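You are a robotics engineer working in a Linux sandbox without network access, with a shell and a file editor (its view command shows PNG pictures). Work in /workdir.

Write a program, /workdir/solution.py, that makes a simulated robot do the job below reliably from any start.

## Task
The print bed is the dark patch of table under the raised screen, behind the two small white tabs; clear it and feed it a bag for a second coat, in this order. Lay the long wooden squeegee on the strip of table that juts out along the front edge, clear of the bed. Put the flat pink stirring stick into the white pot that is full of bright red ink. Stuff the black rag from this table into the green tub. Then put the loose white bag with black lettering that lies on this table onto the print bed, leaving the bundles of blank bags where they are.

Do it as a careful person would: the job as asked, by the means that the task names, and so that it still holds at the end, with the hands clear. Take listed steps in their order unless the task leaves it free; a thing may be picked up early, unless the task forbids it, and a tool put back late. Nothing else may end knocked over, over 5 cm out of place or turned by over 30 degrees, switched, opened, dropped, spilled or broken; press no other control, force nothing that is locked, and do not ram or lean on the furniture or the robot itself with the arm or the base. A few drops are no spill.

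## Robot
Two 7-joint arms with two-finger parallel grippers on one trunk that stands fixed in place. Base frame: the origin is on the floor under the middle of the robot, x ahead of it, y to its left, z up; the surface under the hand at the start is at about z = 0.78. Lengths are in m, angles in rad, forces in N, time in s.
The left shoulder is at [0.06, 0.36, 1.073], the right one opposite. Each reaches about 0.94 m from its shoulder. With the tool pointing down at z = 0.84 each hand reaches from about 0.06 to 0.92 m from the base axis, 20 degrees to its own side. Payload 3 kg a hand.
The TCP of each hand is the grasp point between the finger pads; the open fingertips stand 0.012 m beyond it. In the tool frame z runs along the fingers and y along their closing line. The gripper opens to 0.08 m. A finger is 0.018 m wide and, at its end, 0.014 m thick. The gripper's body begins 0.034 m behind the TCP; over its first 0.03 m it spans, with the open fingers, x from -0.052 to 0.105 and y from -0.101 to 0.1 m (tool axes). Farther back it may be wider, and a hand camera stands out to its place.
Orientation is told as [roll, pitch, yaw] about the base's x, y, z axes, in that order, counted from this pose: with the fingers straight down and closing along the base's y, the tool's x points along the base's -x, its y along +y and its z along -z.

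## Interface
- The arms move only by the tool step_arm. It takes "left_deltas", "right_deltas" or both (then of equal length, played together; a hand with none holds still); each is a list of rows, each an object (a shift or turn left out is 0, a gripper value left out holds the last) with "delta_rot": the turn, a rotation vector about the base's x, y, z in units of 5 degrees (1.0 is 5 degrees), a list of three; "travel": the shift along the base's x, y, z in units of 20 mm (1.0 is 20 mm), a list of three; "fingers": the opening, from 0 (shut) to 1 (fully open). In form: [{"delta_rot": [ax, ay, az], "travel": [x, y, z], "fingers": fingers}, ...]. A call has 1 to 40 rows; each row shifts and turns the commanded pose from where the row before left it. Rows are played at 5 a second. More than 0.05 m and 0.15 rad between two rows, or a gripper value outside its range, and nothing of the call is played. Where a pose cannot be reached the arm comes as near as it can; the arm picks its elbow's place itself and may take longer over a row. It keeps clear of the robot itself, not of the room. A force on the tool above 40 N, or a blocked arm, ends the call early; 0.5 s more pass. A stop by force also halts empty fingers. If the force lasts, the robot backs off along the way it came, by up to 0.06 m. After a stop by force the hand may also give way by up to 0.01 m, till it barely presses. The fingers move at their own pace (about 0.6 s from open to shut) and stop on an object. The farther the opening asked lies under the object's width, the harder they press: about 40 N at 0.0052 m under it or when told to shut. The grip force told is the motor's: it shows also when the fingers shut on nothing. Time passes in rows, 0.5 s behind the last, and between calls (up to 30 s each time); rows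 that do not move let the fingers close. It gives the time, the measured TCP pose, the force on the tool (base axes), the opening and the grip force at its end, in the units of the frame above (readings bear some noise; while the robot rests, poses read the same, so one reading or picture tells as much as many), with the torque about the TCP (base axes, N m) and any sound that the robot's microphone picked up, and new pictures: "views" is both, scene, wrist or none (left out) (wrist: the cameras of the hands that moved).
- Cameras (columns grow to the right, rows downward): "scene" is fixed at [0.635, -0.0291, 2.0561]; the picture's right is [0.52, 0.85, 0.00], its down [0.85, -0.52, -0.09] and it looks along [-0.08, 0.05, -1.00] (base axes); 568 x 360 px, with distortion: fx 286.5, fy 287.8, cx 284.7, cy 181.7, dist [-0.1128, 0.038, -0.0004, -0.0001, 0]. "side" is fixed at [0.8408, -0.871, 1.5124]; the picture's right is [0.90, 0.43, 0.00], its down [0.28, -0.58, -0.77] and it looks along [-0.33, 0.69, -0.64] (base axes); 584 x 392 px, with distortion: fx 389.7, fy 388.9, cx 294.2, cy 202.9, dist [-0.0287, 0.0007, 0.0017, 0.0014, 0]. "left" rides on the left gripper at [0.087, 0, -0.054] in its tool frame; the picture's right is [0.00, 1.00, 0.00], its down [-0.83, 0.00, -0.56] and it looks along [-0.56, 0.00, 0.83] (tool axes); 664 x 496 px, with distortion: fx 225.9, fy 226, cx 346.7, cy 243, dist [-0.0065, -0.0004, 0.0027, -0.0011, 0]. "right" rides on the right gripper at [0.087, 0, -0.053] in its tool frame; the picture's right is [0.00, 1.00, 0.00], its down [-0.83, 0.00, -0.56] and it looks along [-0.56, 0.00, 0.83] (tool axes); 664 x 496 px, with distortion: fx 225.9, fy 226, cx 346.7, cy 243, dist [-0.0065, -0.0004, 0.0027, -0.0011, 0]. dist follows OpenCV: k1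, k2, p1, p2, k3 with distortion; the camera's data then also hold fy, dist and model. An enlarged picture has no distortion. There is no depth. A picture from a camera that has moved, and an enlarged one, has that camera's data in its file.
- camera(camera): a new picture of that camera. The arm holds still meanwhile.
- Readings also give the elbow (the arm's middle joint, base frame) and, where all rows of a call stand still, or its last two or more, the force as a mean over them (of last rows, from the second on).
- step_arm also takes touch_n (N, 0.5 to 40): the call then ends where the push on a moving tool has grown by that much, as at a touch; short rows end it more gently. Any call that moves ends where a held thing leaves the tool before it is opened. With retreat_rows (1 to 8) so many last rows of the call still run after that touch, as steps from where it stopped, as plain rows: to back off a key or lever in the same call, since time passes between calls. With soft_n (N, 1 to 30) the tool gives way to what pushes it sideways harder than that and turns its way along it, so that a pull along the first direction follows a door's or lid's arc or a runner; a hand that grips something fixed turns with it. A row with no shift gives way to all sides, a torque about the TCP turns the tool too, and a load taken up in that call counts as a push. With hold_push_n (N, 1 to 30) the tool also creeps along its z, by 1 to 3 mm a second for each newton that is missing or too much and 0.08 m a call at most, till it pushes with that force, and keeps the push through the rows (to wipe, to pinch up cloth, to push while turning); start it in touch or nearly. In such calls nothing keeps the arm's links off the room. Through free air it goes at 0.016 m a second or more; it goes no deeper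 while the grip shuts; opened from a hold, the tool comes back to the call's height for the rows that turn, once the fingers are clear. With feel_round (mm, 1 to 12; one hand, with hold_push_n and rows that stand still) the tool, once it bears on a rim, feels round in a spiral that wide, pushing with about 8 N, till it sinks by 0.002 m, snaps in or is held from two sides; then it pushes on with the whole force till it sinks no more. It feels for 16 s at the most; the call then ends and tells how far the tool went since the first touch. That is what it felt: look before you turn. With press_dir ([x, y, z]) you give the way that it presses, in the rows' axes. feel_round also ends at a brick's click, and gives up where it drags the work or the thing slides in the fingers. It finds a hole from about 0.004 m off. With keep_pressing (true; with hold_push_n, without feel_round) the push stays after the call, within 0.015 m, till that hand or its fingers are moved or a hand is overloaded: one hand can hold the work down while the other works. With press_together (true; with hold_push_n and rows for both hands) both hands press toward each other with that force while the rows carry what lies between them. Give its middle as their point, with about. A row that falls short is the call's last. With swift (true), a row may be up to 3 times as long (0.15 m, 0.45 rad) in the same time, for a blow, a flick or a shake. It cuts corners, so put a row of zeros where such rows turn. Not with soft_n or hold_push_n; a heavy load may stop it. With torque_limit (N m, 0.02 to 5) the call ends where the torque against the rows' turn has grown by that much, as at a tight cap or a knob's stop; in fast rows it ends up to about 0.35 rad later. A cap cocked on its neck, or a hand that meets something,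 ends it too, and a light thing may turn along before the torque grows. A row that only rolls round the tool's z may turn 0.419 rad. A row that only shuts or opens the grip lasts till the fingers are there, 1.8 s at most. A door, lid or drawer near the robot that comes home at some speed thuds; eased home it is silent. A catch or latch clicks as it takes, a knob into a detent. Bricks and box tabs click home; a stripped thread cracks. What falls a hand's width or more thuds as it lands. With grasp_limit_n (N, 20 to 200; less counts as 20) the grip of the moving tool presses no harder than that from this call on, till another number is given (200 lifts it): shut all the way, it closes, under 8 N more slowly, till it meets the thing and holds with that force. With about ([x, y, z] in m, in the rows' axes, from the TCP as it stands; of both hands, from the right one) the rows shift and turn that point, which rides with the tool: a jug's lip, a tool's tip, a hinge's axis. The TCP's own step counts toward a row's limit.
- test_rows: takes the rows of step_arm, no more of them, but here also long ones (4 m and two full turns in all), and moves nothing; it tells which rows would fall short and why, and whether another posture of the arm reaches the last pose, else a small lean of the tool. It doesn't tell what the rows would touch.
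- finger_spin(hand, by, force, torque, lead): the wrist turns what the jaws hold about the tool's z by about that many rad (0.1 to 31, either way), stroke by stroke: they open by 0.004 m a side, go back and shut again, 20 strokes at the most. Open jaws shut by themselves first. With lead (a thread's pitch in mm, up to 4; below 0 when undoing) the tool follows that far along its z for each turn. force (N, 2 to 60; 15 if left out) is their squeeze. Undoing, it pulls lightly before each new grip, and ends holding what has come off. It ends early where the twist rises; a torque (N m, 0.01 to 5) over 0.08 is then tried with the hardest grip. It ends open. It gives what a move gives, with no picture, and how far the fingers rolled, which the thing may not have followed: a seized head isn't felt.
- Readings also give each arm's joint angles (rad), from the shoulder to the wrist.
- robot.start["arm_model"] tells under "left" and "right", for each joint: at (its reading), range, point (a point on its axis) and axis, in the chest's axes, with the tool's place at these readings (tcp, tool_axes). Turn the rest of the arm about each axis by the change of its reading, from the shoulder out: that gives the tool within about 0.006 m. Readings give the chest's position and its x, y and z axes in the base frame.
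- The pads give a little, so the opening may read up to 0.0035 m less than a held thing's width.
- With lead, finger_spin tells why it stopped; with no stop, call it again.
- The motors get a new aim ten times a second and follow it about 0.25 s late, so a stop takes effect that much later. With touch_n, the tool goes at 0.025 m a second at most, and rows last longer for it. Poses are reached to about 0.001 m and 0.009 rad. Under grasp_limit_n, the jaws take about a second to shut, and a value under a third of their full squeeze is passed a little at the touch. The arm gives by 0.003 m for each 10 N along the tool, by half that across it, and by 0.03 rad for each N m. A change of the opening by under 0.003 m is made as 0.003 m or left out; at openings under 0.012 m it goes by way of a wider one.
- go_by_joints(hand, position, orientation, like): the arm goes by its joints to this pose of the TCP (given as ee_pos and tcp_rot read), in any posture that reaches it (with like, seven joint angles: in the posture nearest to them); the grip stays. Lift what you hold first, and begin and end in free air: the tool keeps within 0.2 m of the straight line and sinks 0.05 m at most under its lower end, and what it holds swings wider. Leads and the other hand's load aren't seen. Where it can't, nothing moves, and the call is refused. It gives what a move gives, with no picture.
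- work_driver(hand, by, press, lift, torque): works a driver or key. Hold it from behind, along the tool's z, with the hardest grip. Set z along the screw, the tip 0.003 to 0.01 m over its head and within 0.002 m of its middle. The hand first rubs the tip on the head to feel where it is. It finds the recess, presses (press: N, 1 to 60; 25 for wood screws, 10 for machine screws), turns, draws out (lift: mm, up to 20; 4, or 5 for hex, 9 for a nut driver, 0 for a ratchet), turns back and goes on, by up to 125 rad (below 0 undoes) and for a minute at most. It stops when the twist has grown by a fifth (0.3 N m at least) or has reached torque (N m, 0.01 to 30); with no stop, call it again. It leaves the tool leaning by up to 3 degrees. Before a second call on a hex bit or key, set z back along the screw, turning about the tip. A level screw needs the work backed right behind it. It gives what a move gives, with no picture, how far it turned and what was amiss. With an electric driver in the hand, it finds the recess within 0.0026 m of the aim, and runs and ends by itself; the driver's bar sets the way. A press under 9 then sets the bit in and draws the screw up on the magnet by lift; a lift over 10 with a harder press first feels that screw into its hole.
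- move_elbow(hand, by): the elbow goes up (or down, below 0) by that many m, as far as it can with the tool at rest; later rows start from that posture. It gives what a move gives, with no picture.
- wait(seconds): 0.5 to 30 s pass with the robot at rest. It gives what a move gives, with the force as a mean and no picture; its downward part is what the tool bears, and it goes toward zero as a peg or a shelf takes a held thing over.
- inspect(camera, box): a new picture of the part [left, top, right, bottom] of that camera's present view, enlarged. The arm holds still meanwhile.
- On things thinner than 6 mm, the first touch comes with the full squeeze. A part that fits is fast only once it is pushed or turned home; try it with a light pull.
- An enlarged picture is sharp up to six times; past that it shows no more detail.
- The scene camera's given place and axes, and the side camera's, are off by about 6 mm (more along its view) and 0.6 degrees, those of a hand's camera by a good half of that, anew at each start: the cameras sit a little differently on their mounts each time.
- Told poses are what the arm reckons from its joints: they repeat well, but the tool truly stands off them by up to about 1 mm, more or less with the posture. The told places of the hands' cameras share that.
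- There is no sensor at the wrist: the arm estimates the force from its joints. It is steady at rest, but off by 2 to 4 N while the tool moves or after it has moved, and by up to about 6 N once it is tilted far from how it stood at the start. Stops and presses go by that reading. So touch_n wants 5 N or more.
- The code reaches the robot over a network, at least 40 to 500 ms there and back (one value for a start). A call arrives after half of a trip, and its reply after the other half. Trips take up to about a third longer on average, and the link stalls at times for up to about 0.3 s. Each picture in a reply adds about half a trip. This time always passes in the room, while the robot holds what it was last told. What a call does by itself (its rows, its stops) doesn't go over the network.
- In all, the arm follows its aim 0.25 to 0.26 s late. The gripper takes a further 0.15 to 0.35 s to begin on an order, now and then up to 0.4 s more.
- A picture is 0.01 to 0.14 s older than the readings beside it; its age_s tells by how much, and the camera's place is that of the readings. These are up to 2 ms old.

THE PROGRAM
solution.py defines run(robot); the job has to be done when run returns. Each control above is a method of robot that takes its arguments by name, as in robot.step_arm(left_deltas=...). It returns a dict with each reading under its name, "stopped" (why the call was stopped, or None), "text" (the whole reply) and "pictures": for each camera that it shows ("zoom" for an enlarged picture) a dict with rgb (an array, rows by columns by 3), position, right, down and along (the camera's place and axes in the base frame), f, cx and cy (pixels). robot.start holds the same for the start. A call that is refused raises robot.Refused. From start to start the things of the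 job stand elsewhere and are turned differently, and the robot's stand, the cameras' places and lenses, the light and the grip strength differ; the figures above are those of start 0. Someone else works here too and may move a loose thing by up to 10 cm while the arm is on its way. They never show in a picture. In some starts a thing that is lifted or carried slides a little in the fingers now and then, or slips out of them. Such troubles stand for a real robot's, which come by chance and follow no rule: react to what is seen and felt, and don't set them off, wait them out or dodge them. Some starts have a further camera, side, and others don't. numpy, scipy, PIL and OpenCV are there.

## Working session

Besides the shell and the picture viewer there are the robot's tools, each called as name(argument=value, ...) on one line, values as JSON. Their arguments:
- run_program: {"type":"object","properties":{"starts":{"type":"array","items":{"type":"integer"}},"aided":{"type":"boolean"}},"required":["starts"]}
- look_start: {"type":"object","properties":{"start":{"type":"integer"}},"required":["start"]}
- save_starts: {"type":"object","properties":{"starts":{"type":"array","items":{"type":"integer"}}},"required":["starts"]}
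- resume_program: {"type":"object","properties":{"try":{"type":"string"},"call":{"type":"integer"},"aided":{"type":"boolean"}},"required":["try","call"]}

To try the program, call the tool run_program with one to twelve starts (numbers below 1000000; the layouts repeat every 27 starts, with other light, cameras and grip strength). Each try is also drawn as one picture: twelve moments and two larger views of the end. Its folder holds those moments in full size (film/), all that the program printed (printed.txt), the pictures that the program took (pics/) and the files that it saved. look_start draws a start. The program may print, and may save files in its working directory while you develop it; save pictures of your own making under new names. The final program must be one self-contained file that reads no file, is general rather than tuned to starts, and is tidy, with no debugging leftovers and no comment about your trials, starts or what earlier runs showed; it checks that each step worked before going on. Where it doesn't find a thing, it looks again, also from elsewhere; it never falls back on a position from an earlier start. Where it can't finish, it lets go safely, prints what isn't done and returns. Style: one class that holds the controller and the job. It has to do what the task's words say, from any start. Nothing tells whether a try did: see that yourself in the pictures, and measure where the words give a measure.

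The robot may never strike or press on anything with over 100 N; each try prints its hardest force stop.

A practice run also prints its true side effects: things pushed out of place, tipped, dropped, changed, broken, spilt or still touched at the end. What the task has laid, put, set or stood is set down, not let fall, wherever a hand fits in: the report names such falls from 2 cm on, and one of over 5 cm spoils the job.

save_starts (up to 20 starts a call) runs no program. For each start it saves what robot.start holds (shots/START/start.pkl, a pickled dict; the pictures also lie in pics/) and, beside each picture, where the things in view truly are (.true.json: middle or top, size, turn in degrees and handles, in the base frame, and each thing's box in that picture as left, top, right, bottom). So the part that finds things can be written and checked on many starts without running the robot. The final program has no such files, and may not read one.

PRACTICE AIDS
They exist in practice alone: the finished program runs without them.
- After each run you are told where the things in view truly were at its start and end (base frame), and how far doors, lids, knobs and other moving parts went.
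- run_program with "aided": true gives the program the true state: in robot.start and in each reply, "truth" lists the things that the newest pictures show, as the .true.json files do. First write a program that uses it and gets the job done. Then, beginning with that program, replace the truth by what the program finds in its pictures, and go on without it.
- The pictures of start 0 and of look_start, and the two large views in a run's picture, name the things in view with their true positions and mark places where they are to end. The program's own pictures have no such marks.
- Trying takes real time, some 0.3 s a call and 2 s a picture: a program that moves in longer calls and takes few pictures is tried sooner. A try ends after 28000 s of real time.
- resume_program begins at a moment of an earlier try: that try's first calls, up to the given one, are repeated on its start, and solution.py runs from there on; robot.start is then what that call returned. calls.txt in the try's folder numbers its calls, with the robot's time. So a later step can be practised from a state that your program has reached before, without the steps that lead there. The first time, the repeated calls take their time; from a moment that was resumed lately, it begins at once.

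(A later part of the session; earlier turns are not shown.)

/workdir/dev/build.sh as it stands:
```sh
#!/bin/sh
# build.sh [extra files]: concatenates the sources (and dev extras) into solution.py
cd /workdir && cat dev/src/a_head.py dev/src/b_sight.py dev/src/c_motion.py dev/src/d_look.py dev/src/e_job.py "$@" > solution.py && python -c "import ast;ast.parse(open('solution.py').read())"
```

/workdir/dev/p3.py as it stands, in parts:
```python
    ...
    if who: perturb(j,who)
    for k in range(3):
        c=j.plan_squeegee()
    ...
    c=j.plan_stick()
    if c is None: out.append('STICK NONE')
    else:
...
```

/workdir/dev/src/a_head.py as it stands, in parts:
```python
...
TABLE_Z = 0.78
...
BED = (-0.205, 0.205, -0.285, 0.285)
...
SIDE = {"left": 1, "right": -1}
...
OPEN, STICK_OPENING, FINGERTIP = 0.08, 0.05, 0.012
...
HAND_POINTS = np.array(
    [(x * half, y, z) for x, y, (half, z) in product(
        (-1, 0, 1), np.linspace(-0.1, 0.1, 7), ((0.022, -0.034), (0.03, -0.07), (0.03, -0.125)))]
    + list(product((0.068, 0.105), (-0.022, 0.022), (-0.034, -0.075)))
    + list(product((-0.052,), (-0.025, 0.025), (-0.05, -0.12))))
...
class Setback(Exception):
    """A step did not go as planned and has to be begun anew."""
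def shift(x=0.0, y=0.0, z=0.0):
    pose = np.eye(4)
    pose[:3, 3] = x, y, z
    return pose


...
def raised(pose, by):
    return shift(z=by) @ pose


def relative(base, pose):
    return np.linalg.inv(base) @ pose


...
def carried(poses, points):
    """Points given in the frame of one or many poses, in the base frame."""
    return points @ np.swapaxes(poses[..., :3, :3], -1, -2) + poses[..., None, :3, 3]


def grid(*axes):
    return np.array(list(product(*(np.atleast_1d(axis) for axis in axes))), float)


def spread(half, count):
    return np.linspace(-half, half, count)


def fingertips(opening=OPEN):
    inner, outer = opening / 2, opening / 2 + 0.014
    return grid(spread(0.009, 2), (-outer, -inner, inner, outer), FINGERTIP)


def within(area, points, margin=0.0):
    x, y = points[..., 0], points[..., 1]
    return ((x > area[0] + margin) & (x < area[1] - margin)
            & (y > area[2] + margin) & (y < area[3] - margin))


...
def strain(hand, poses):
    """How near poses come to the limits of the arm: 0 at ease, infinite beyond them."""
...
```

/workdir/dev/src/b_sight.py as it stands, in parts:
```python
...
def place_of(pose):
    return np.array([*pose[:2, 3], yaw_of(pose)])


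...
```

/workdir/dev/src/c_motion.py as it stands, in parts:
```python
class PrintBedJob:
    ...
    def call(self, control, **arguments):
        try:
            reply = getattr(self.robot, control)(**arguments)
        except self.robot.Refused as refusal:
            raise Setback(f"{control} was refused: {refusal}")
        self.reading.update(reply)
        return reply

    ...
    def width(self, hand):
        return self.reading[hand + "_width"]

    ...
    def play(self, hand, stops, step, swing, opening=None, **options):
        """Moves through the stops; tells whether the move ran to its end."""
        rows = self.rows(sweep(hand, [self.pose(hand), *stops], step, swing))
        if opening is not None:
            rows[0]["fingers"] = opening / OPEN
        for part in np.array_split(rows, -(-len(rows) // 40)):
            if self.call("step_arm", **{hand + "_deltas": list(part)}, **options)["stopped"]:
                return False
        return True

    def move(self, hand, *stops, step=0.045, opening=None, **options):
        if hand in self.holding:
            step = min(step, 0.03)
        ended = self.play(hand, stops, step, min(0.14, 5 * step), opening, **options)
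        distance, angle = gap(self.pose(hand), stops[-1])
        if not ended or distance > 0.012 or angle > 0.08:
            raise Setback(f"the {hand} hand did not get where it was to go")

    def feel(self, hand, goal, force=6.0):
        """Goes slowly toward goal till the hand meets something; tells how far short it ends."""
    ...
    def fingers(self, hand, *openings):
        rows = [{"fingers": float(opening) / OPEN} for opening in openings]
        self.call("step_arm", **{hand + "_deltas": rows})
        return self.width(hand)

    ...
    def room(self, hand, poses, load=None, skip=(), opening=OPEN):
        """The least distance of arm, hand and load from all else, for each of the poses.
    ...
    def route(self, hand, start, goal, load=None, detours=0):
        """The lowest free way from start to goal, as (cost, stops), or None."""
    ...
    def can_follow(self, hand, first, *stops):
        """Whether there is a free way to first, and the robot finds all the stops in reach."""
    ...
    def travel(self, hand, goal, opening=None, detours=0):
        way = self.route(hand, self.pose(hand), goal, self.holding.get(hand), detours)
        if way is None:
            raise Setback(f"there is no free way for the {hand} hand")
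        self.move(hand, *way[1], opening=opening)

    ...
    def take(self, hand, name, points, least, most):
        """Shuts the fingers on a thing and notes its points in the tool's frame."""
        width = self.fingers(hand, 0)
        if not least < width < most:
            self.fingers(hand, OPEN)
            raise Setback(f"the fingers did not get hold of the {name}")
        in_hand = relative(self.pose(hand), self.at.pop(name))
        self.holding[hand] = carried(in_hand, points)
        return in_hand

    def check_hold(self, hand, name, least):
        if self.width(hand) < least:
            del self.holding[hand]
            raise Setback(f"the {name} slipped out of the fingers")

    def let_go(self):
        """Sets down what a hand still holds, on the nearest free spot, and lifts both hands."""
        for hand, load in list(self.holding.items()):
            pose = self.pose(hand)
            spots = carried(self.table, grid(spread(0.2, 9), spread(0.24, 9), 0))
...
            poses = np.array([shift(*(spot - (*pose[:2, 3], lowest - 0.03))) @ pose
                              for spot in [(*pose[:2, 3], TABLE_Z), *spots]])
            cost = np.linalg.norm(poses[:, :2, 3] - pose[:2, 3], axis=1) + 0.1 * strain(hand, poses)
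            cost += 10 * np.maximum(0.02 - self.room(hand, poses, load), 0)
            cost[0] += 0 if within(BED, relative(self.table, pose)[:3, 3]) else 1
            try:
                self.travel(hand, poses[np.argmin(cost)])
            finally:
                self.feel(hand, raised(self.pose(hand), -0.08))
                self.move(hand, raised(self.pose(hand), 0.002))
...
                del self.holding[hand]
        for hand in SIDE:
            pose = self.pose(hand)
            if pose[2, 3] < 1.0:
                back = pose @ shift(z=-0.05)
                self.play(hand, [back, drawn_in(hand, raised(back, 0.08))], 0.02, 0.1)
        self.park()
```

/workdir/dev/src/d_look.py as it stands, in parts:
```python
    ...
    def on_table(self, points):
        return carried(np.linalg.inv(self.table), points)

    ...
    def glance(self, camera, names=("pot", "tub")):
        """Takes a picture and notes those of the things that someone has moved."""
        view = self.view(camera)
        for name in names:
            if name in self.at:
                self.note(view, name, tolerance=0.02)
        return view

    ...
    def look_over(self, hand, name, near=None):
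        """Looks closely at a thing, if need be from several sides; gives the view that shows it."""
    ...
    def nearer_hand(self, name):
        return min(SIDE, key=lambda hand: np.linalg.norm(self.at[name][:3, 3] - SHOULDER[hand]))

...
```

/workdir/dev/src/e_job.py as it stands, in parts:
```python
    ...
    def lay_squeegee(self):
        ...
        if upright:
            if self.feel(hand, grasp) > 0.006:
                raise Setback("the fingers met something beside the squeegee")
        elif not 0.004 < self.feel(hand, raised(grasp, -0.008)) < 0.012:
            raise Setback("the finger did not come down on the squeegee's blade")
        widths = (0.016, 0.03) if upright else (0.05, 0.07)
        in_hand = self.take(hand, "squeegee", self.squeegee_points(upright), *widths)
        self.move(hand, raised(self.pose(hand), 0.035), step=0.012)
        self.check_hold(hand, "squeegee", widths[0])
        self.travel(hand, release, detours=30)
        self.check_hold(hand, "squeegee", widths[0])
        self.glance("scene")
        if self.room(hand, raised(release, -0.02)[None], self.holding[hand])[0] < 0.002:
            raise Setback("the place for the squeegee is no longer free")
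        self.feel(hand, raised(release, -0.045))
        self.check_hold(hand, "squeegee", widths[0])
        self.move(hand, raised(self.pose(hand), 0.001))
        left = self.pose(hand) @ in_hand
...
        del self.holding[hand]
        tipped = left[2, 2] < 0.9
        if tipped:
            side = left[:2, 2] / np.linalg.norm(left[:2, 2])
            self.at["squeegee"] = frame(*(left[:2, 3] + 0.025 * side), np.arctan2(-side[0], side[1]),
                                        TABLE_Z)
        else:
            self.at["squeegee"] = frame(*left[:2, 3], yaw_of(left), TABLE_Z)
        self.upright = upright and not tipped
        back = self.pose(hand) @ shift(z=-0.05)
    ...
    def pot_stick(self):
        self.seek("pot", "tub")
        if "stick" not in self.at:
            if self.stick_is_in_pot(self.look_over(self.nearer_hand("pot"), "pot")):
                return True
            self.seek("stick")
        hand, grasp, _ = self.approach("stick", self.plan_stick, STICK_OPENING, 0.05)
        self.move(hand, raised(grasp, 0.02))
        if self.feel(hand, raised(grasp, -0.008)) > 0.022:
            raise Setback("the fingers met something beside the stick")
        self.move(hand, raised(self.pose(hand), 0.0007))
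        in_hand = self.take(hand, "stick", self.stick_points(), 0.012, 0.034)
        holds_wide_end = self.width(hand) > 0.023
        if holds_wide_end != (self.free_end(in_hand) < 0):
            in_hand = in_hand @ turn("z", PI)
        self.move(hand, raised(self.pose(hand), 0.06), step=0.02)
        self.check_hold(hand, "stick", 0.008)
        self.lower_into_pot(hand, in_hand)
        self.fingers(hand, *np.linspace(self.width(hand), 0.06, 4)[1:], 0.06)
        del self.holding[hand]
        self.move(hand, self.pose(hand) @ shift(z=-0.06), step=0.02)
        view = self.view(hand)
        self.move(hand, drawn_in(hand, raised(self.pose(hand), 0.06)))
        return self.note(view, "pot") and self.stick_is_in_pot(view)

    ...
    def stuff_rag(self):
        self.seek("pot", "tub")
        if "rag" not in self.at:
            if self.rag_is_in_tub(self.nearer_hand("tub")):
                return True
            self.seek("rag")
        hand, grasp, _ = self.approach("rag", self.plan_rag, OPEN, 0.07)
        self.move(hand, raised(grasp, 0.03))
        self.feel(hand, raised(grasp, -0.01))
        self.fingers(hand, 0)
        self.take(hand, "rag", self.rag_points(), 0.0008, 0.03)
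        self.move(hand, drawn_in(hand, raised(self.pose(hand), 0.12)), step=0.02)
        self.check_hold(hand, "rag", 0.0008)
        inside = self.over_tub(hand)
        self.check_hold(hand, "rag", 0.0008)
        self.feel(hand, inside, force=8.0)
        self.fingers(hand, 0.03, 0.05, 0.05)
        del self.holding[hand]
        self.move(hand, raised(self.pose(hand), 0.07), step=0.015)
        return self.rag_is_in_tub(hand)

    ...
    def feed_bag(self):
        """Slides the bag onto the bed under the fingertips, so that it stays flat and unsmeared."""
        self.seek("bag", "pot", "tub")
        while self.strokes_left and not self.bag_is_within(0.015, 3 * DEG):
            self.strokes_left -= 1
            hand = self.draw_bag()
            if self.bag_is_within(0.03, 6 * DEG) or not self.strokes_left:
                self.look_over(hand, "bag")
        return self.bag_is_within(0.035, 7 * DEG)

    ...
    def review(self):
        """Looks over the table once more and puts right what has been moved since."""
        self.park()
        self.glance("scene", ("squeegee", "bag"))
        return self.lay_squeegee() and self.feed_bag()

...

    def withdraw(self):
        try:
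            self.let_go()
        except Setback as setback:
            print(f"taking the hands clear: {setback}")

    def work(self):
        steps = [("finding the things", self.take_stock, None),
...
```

View /workdir/runs/016_start3/film.png

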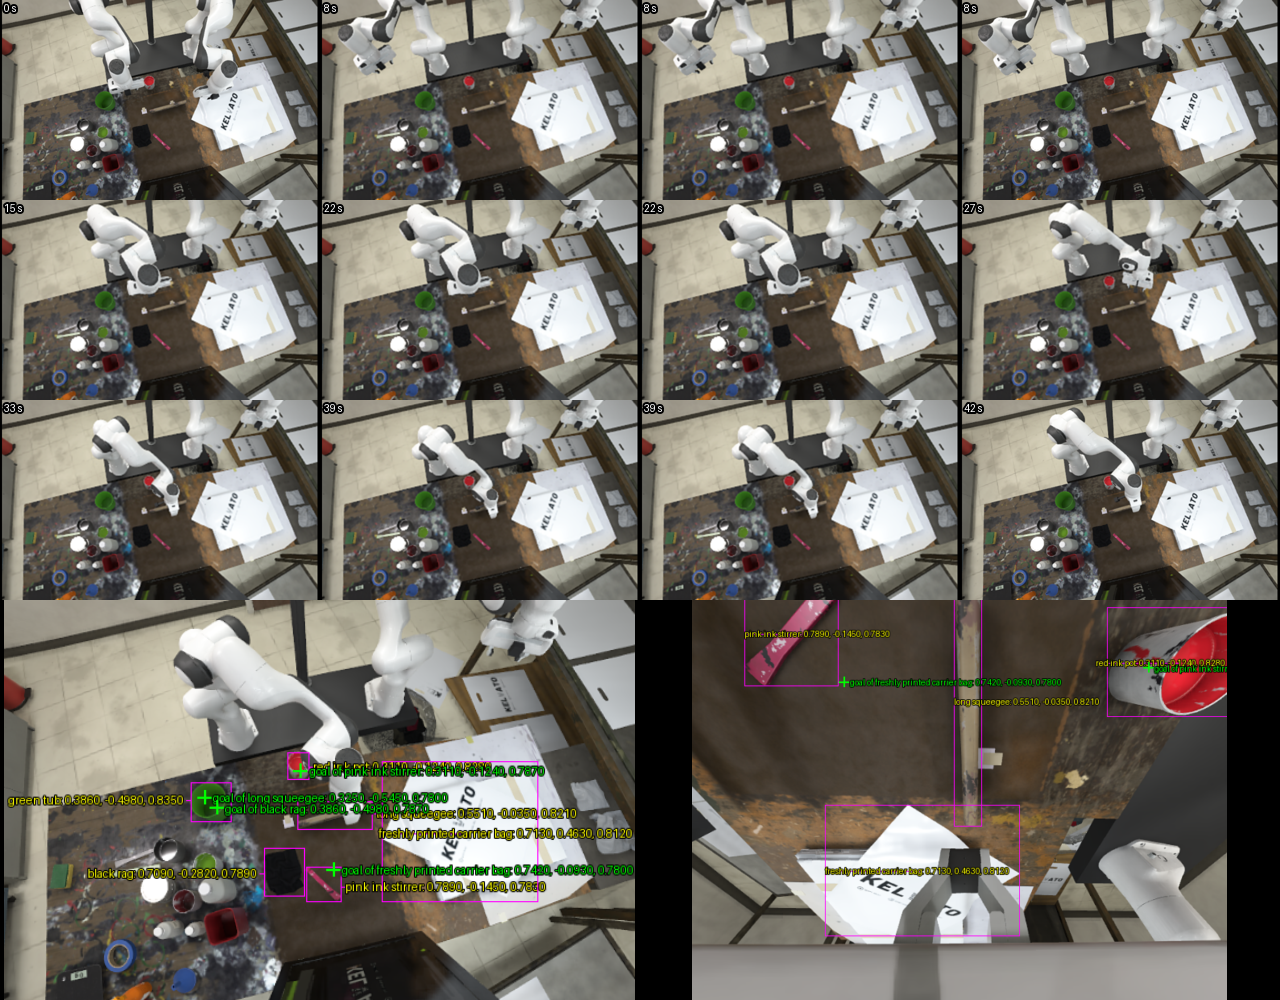

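View /workdir/runs/016_start12/film.png

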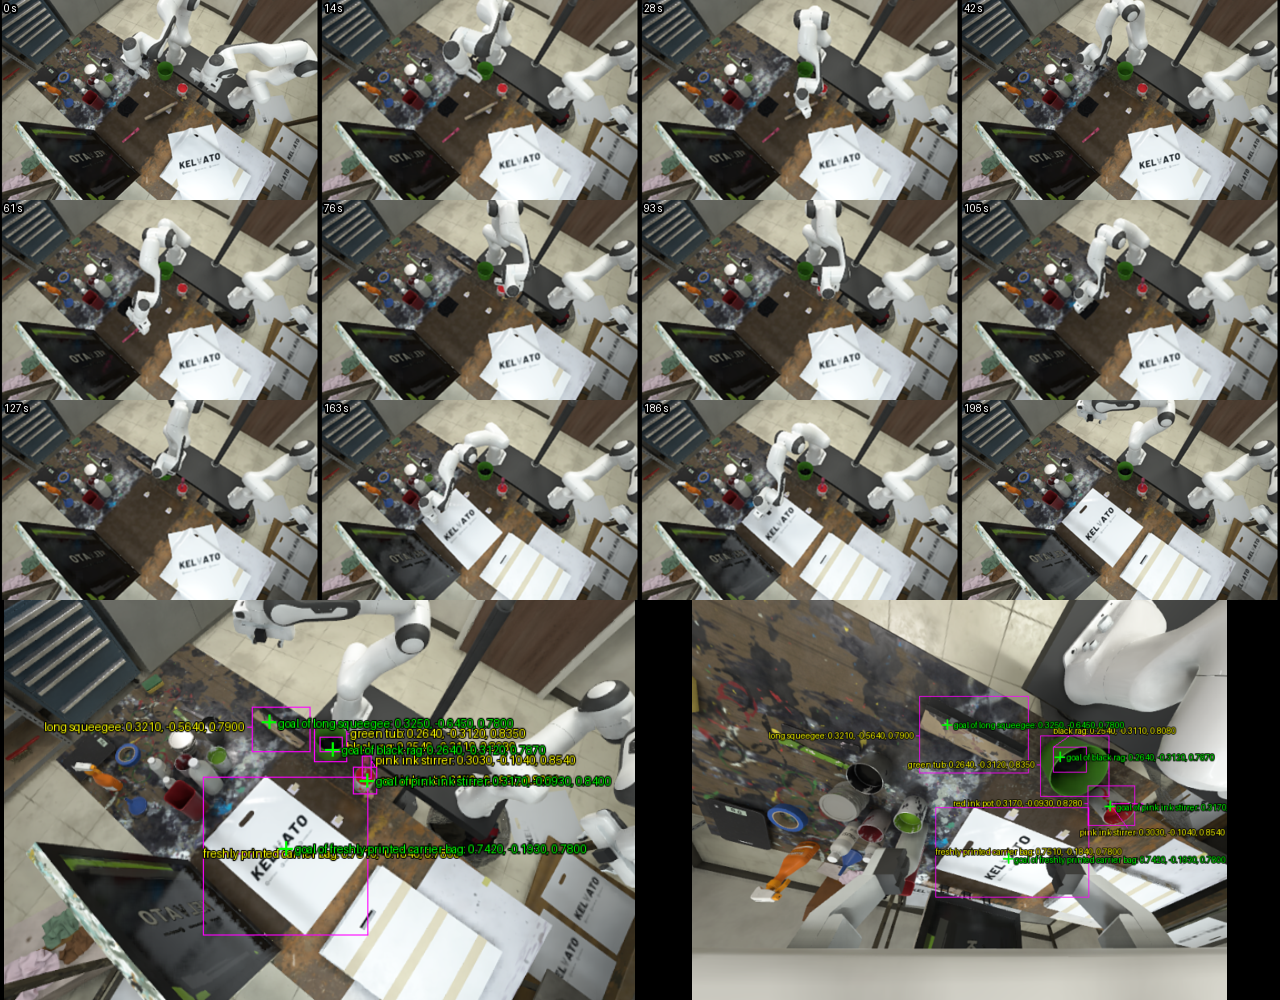

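```bash
cd /workdir && cat > dev/ed.py <<'EOF'
A,B,C,D,E=['/workdir/dev/src/%s.py'%x for x in ('a_head','b_sight','c_motion','d_look','e_job')]
def sub(f,a,b,n=1):
    s=open(f).read(); assert s.count(a)>=1,(f,a)
    if n: assert s.count(a)==n,(f,a,s.count(a))
    open(f,'w').write(s.replace(a,b))
EOF
cat >> dev/p3.py <<'EOF'
EOF
cd dev && cat > p4.py <<'EOF'
import sys
src=open('p3.py').read().replace("if c is None: out.append('STICK NONE')","if c is None: out.append('STICK NONE %s table %s'%(place_of(j.at['stick']).round(2),j.on_table(j.at['stick'][None,:3,3]).round(2)))").replace("    for k in range(3):","    if n not in (14,15): continue\n    for k in range(3):")
exec(src)
EOF
python p4.py "range(27)" 3; python p4.py "range(27)" 4; grep -c . ../out/p3_*.txt; grep -h -E "stick [0-9]s" ../out/p3_*.txt | cut -c1-150
```

```text
14 squeegee 3s sq r r0.65>0.46 [-0.41 -0.61] | st r r0.84>0.42 x-0.068 lean30 room0.033 | rag r r0.70>0.31 off0.000 lean0 z0.875
15 stick 2s sq r r0.80>0.47 [-0.41  0.03] | STICK NONE [0.93 0.06 0.71] table [[0.18 0.05 0.  ]] | rag r r0.67>0.32 off0.000 lean0 z0.875
14 stick 2s sq r r0.72>0.46 [-0.41 -0.61] | STICK NONE [0.94 0.12 0.6 ] table [[0.15 0.21 0.  ]] | rag r r0.70>0.31 off0.000 lean0 z0.875
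15 stick 2s sq r r0.80>0.47 [-0.41  0.03] | st r r0.88>0.54 x-0.068 lean35 room0.027 | rag r r0.67>0.32 off0.000 lean0 z0.875
../out/p3_0.txt:27
../out/p3_1.txt:27
../out/p3_2.txt:27
../out/p3_3.txt:27
../out/p3_4.txt:27
../out/p3_5.txt:27
12 stick 3s sq r r0.56>0.34 [-0.42 -0.37] | st r r0.72>0.33 x0.068 lean30 room0.033 | rag r r0.65>0.21 off0.000 lean0 z0.892
21 stick 4s sq r r0.63>0.46 [-0.41 -0.65] | st r r0.77>0.34 x-0.068 lean30 room0.029 | rag r r0.65>0.23 off0.000 lean0 z0.892
23 stick 3s sq r r0.71>0.38 [-0.46 -0.41] | st l r0.84>0.43 x-0.068 lean30 room0.033 | rag r r0.70>0.32 off0.000 lean0 z0.875
25 stick 3s sq l r0.57>0.80 [-0.38 -0.49] | st l r0.77>0.26 x-0.068 lean30 room0.033 | rag r r0.71>0.42 off0.000 lean0 z0.863
1 stick 3s sq r r0.57>0.39 [-0.46 -0.53] | st r r0.77>0.26 x0.068 lean30 room0.033 | rag r r0.65>0.40 off0.000 lean0 z0.863
7 stick 4s sq l r0.85>0.57 [-0.2   0.15] | sq r r0.64>0.30 [-0.46 -0.45] | st r r0.72>0.30 x0.068 lean30 room0.014 | rag r r0.65>0.28 off0.000 lean0 z
24 stick 2s sq r r0.49>0.32 [-0.42 -0.01] | st r r0.79>0.48 x-0.068 lean16 room0.019 | rag r r0.65>0.33 off0.000 lean0 z0.870
2 stick 3s sq l r0.63>0.61 [-0.42 -0.09] | st r r0.74>0.47 x0.068 lean30 room0.033 | rag r r0.65>0.24 off0.000 lean0 z0.892
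8 stick 2s sq r r0.68>0.33 [-0.42 -0.17] | st r r0.71>0.37 x0.068 lean30 room0.033 | rag r r0.70>0.37 off0.000 lean0 z0.866
10 stick 2s sq l r0.62>0.74 [-0.41 -0.33] | st l r0.69>0.22 x0.068 lean30 room0.033 | rag l r0.79>0.47 off0.000 lean0 z0.863
15 stick 3s sq r r0.80>0.47 [-0.41  0.03] | STICK NONE | rag r r0.67>0.32 off0.000 lean0 z0.875
17 stick 2s sq l r0.68>0.65 [-0.46 -0.05] | st r r0.78>0.42 x0.068 lean16 room0.019 | rag r r0.65>0.40 off0.000 lean0 z0.863
23 stick 3s sq r r0.71>0.38 [-0.46 -0.41] | st r r0.65>0.34 x-0.068 lean30 room0.033 | rag r r0.70>0.32 off0.000 lean0 z0.875
2 stick 2s sq l r0.63>0.61 [-0.42 -0.09] | st r r0.71>0.47 x0.068 lean30 room0.033 | rag r r0.65>0.24 off0.000 lean0 z0.892
12 stick 3s sq r r0.56>0.34 [-0.42 -0.37] | st r r0.77>0.33 x0.068 lean30 room0.033 | rag r r0.65>0.21 off0.000 lean0 z0.892
13 stick 3s sq l r0.83>0.69 [-0.45 -0.13] | st r r0.71>0.37 x0.068 lean8 room0.013 | rag r r0.70>0.43 off0.000 lean0 z0.863
14 stick 2s sq r r0.72>0.46 [-0.41 -0.61] | STICK NONE | rag r r0.70>0.31 off0.000 lean0 z0.875
15 stick 2s sq r r0.80>0.47 [-0.41  0.03] | st r r0.88>0.54 x-0.068 lean35 room0.027 | rag r r0.67>0.32 off0.000 lean0 z0.875
7 stick 3s sq l r0.85>0.68 [-0.14  0.05] | sq r r0.63>0.30 [-0.46 -0.45] | st r r0.80>0.31 x0.068 lean30 room0.021 | rag r r0.65>0.28 off0.000 lean0 z
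14 stick 3s sq r r0.72>0.46 [-0.41 -0.61] | st l r0.77>0.43 x-0.068 lean30 room0.033 | rag r r0.70>0.31 off0.000 lean0 z0.875
17 stick 2s sq l r0.68>0.65 [-0.46 -0.05] | st r r0.79>0.42 x0.068 lean30 room0.033 | rag r r0.65>0.40 off0.000 lean0 z0.863
23 stick 3s sq r r0.71>0.38 [-0.46 -0.41] | st r r0.78>0.34 x-0.068 lean30 room0.033 | rag r r0.70>0.32 off0.000 lean0 z0.875
```

```bash
cd /workdir/dev && python - <<'EOF'
from ed import *
sub(C,'''            if self.call("step_arm", **{hand + "_deltas": list(part)}, **options)["stopped"]:
                return False
''','''            stopped = self.call("step_arm", **{hand + "_deltas": list(part)}, **options)["stopped"]
            if stopped and "left the tool" in stopped and hand in self.holding:
                self.lose(hand)
            if stopped:
                return False
''')
sub(C,'''    def check_hold(self, hand, name, least):
        if self.width(hand) < least:
            del self.holding[hand]
            raise Setback(f"the {name} slipped out of the fingers")
''','''    def lose(self, hand):
        del self.holding[hand]
        raise Setback(f"what the {hand} hand held has slipped out of it")

    def check_hold(self, hand, least):
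        if self.width(hand) < least:
            self.lose(hand)
''')
import re
s=open(E).read(); s=re.sub(r'check_hold\(hand, "\w+", ','check_hold(hand, ',s); open(E,'w').write(s)
sub(C,'''        for hand, load in list(self.holding.items()):
            pose = self.pose(hand)
            spots = carried(self.table, grid(spread(0.2, 9), spread(0.24, 9), 0))
            lowest = carried(pose, np.vstack([load, fingertips(), HAND_POINTS]))[:, 2].min()
            poses = np.array([shift(*(spot - (*pose[:2, 3], lowest - 0.03))) @ pose
                              for spot in [(*pose[:2, 3], TABLE_Z), *spots]])
            cost = np.linalg.norm(poses[:, :2, 3] - pose[:2, 3], axis=1) + 0.1 * strain(hand, poses)
            cost += 10 * np.maximum(0.02 - self.room(hand, poses, load), 0)
            cost[0] += 0 if within(BED, relative(self.table, pose)[:3, 3]) else 1
            try:
                self.travel(hand, poses[np.argmin(cost)])
            finally:
                self.feel(hand, raised(self.pose(hand), -0.08))
                self.move(hand, raised(self.pose(hand), 0.002))
                self.fingers(hand, *np.linspace(self.width(hand), OPEN, 5)[1:])
                del self.holding[hand]
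''','''        for hand, load in list(self.holding.items()):
            pose = self.pose(hand)
            lowest = carried(pose, np.vstack([load, fingertips(), HAND_POINTS]))[:, 2].min()
            spots = carried(self.table, grid(np.arange(-0.4, 0.1, 0.04), spread(0.24, 13), 0.03))
            poses = np.array([shift(*spot) @ pose for spot in spots - (*pose[:2, 3], lowest)])
            cost = np.linalg.norm(poses[:, :2, 3] - pose[:2, 3], axis=1) + 0.1 * strain(hand, poses)
            cost += 20 * np.maximum(0.04 - self.room(hand, raised(poses, -0.03), load), 0)
            for pose in poses[np.argsort(cost)[:10]]:
                if self.can_follow(hand, pose):
                    self.travel(hand, pose)
                    break
            self.feel(hand, raised(self.pose(hand), -0.3))
            self.release(hand, OPEN)
''')
sub(C,'''    def let_go(self):''','''    def release(self, hand, opening):
        """Opens the fingers gently, so that the thing settles between them."""
        self.move(hand, raised(self.pose(hand), 0.001))
        self.fingers(hand, *np.arange(self.width(hand), opening, 0.008)[1:], *[opening] * 3)
        del self.holding[hand]

    def let_go(self):''')
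sub(E,'''        self.move(hand, raised(self.pose(hand), 0.001))
        left = self.pose(hand) @ in_hand
        self.fingers(hand, *np.linspace(self.width(hand), OPEN, 8)[1:], OPEN, OPEN)
        del self.holding[hand]
''','''        left = self.pose(hand) @ in_hand
        self.release(hand, OPEN)
''')
sub(E,'''        self.fingers(hand, *np.linspace(self.width(hand), 0.06, 4)[1:], 0.06)
        del self.holding[hand]
''','''        self.release(hand, 0.06)
''')
sub(E,'''        self.fingers(hand, 0.03, 0.05, 0.05)
        del self.holding[hand]
''','''        self.release(hand, 0.05)
''')
sub(E,'''        self.glance("scene", ("squeegee", "bag"))
        return''','''        known = dict(self.at)
        self.glance("scene", ("squeegee", "bag"))
        for name, pose in known.items():
            if self.at[name] is not pose:
                self.at[name] = pose
                self.look_over(self.nearer_hand(name), name)
        return''')
sub(E,'''    def withdraw(self):
        try:
            self.let_go()
        except Setback as setback:
            print(f"taking the hands clear: {setback}")
''','''    def withdraw(self):
        for _ in range(3):
            try:
                return self.let_go()
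            except Setback as setback:
                print(f"taking the hands clear: {setback}")
''')
EOF
cd .. && dev/build.sh dev/wrap.py && grep -n "def let_go" -A24 dev/src/c_motion.py
```

```text
204:    def let_go(self):
205-        """Sets down what a hand still holds, on the nearest free spot, and lifts both hands."""
206-        for hand, load in list(self.holding.items()):
207-            pose = self.pose(hand)
208-            lowest = carried(pose, np.vstack([load, fingertips(), HAND_POINTS]))[:, 2].min()
209-            spots = carried(self.table, grid(np.arange(-0.4, 0.1, 0.04), spread(0.24, 13), 0.03))
210-            poses = np.array([shift(*spot) @ pose for spot in spots - (*pose[:2, 3], lowest)])
211-            cost = np.linalg.norm(poses[:, :2, 3] - pose[:2, 3], axis=1) + 0.1 * strain(hand, poses)
212-            cost += 20 * np.maximum(0.04 - self.room(hand, raised(poses, -0.03), load), 0)
213-            for pose in poses[np.argsort(cost)[:10]]:
214-                if self.can_follow(hand, pose):
215-                    self.travel(hand, pose)
216-                    break
217-            self.feel(hand, raised(self.pose(hand), -0.3))
218-            self.release(hand, OPEN)
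219-        for hand in SIDE:
220-            pose = self.pose(hand)
221-            if pose[2, 3] < 1.0:
222-                back = pose @ shift(z=-0.05)
223-                self.play(hand, [back, drawn_in(hand, raised(back, 0.08))], 0.02, 0.1)
224-        self.park()
225-
```

```bash
cd /workdir/dev && python - <<'EOF'
from ed import *
s=open(C).read()
i=s.index('        """Sets down what a hand still holds'); k=s.index('        for hand in SIDE:\n            pose = self.pose(hand)\n            if pose[2, 3] < 1.0')
s=s[:i]+'''        """Puts back what a hand still holds, or else sets it down, and takes both hands clear."""
        for hand, load in list(self.holding.items()):
            way = self.route(hand, self.pose(hand), raised(self.last_grasp, 0.06), load, detours=30)
            if way:
                self.play(hand, way[1], 0.03, 0.14)
            self.feel(hand, raised(self.pose(hand), TABLE_Z - self.pose(hand)[2, 3]))
            self.release(hand, OPEN)
'''+s[k:]
open(C,'w').write(s)
sub(C,'''        in_hand = relative(self.pose(hand), self.at.pop(name))
''','''        self.last_grasp = self.pose(hand)
        in_hand = relative(self.last_grasp, self.at.pop(name))
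''')
sub(C,'''        self.strokes_left''','''        self.last_grasp = None
        self.strokes_left''')
EOF
cd .. && dev/build.sh dev/wrap.py
```

```text
(no output)
```

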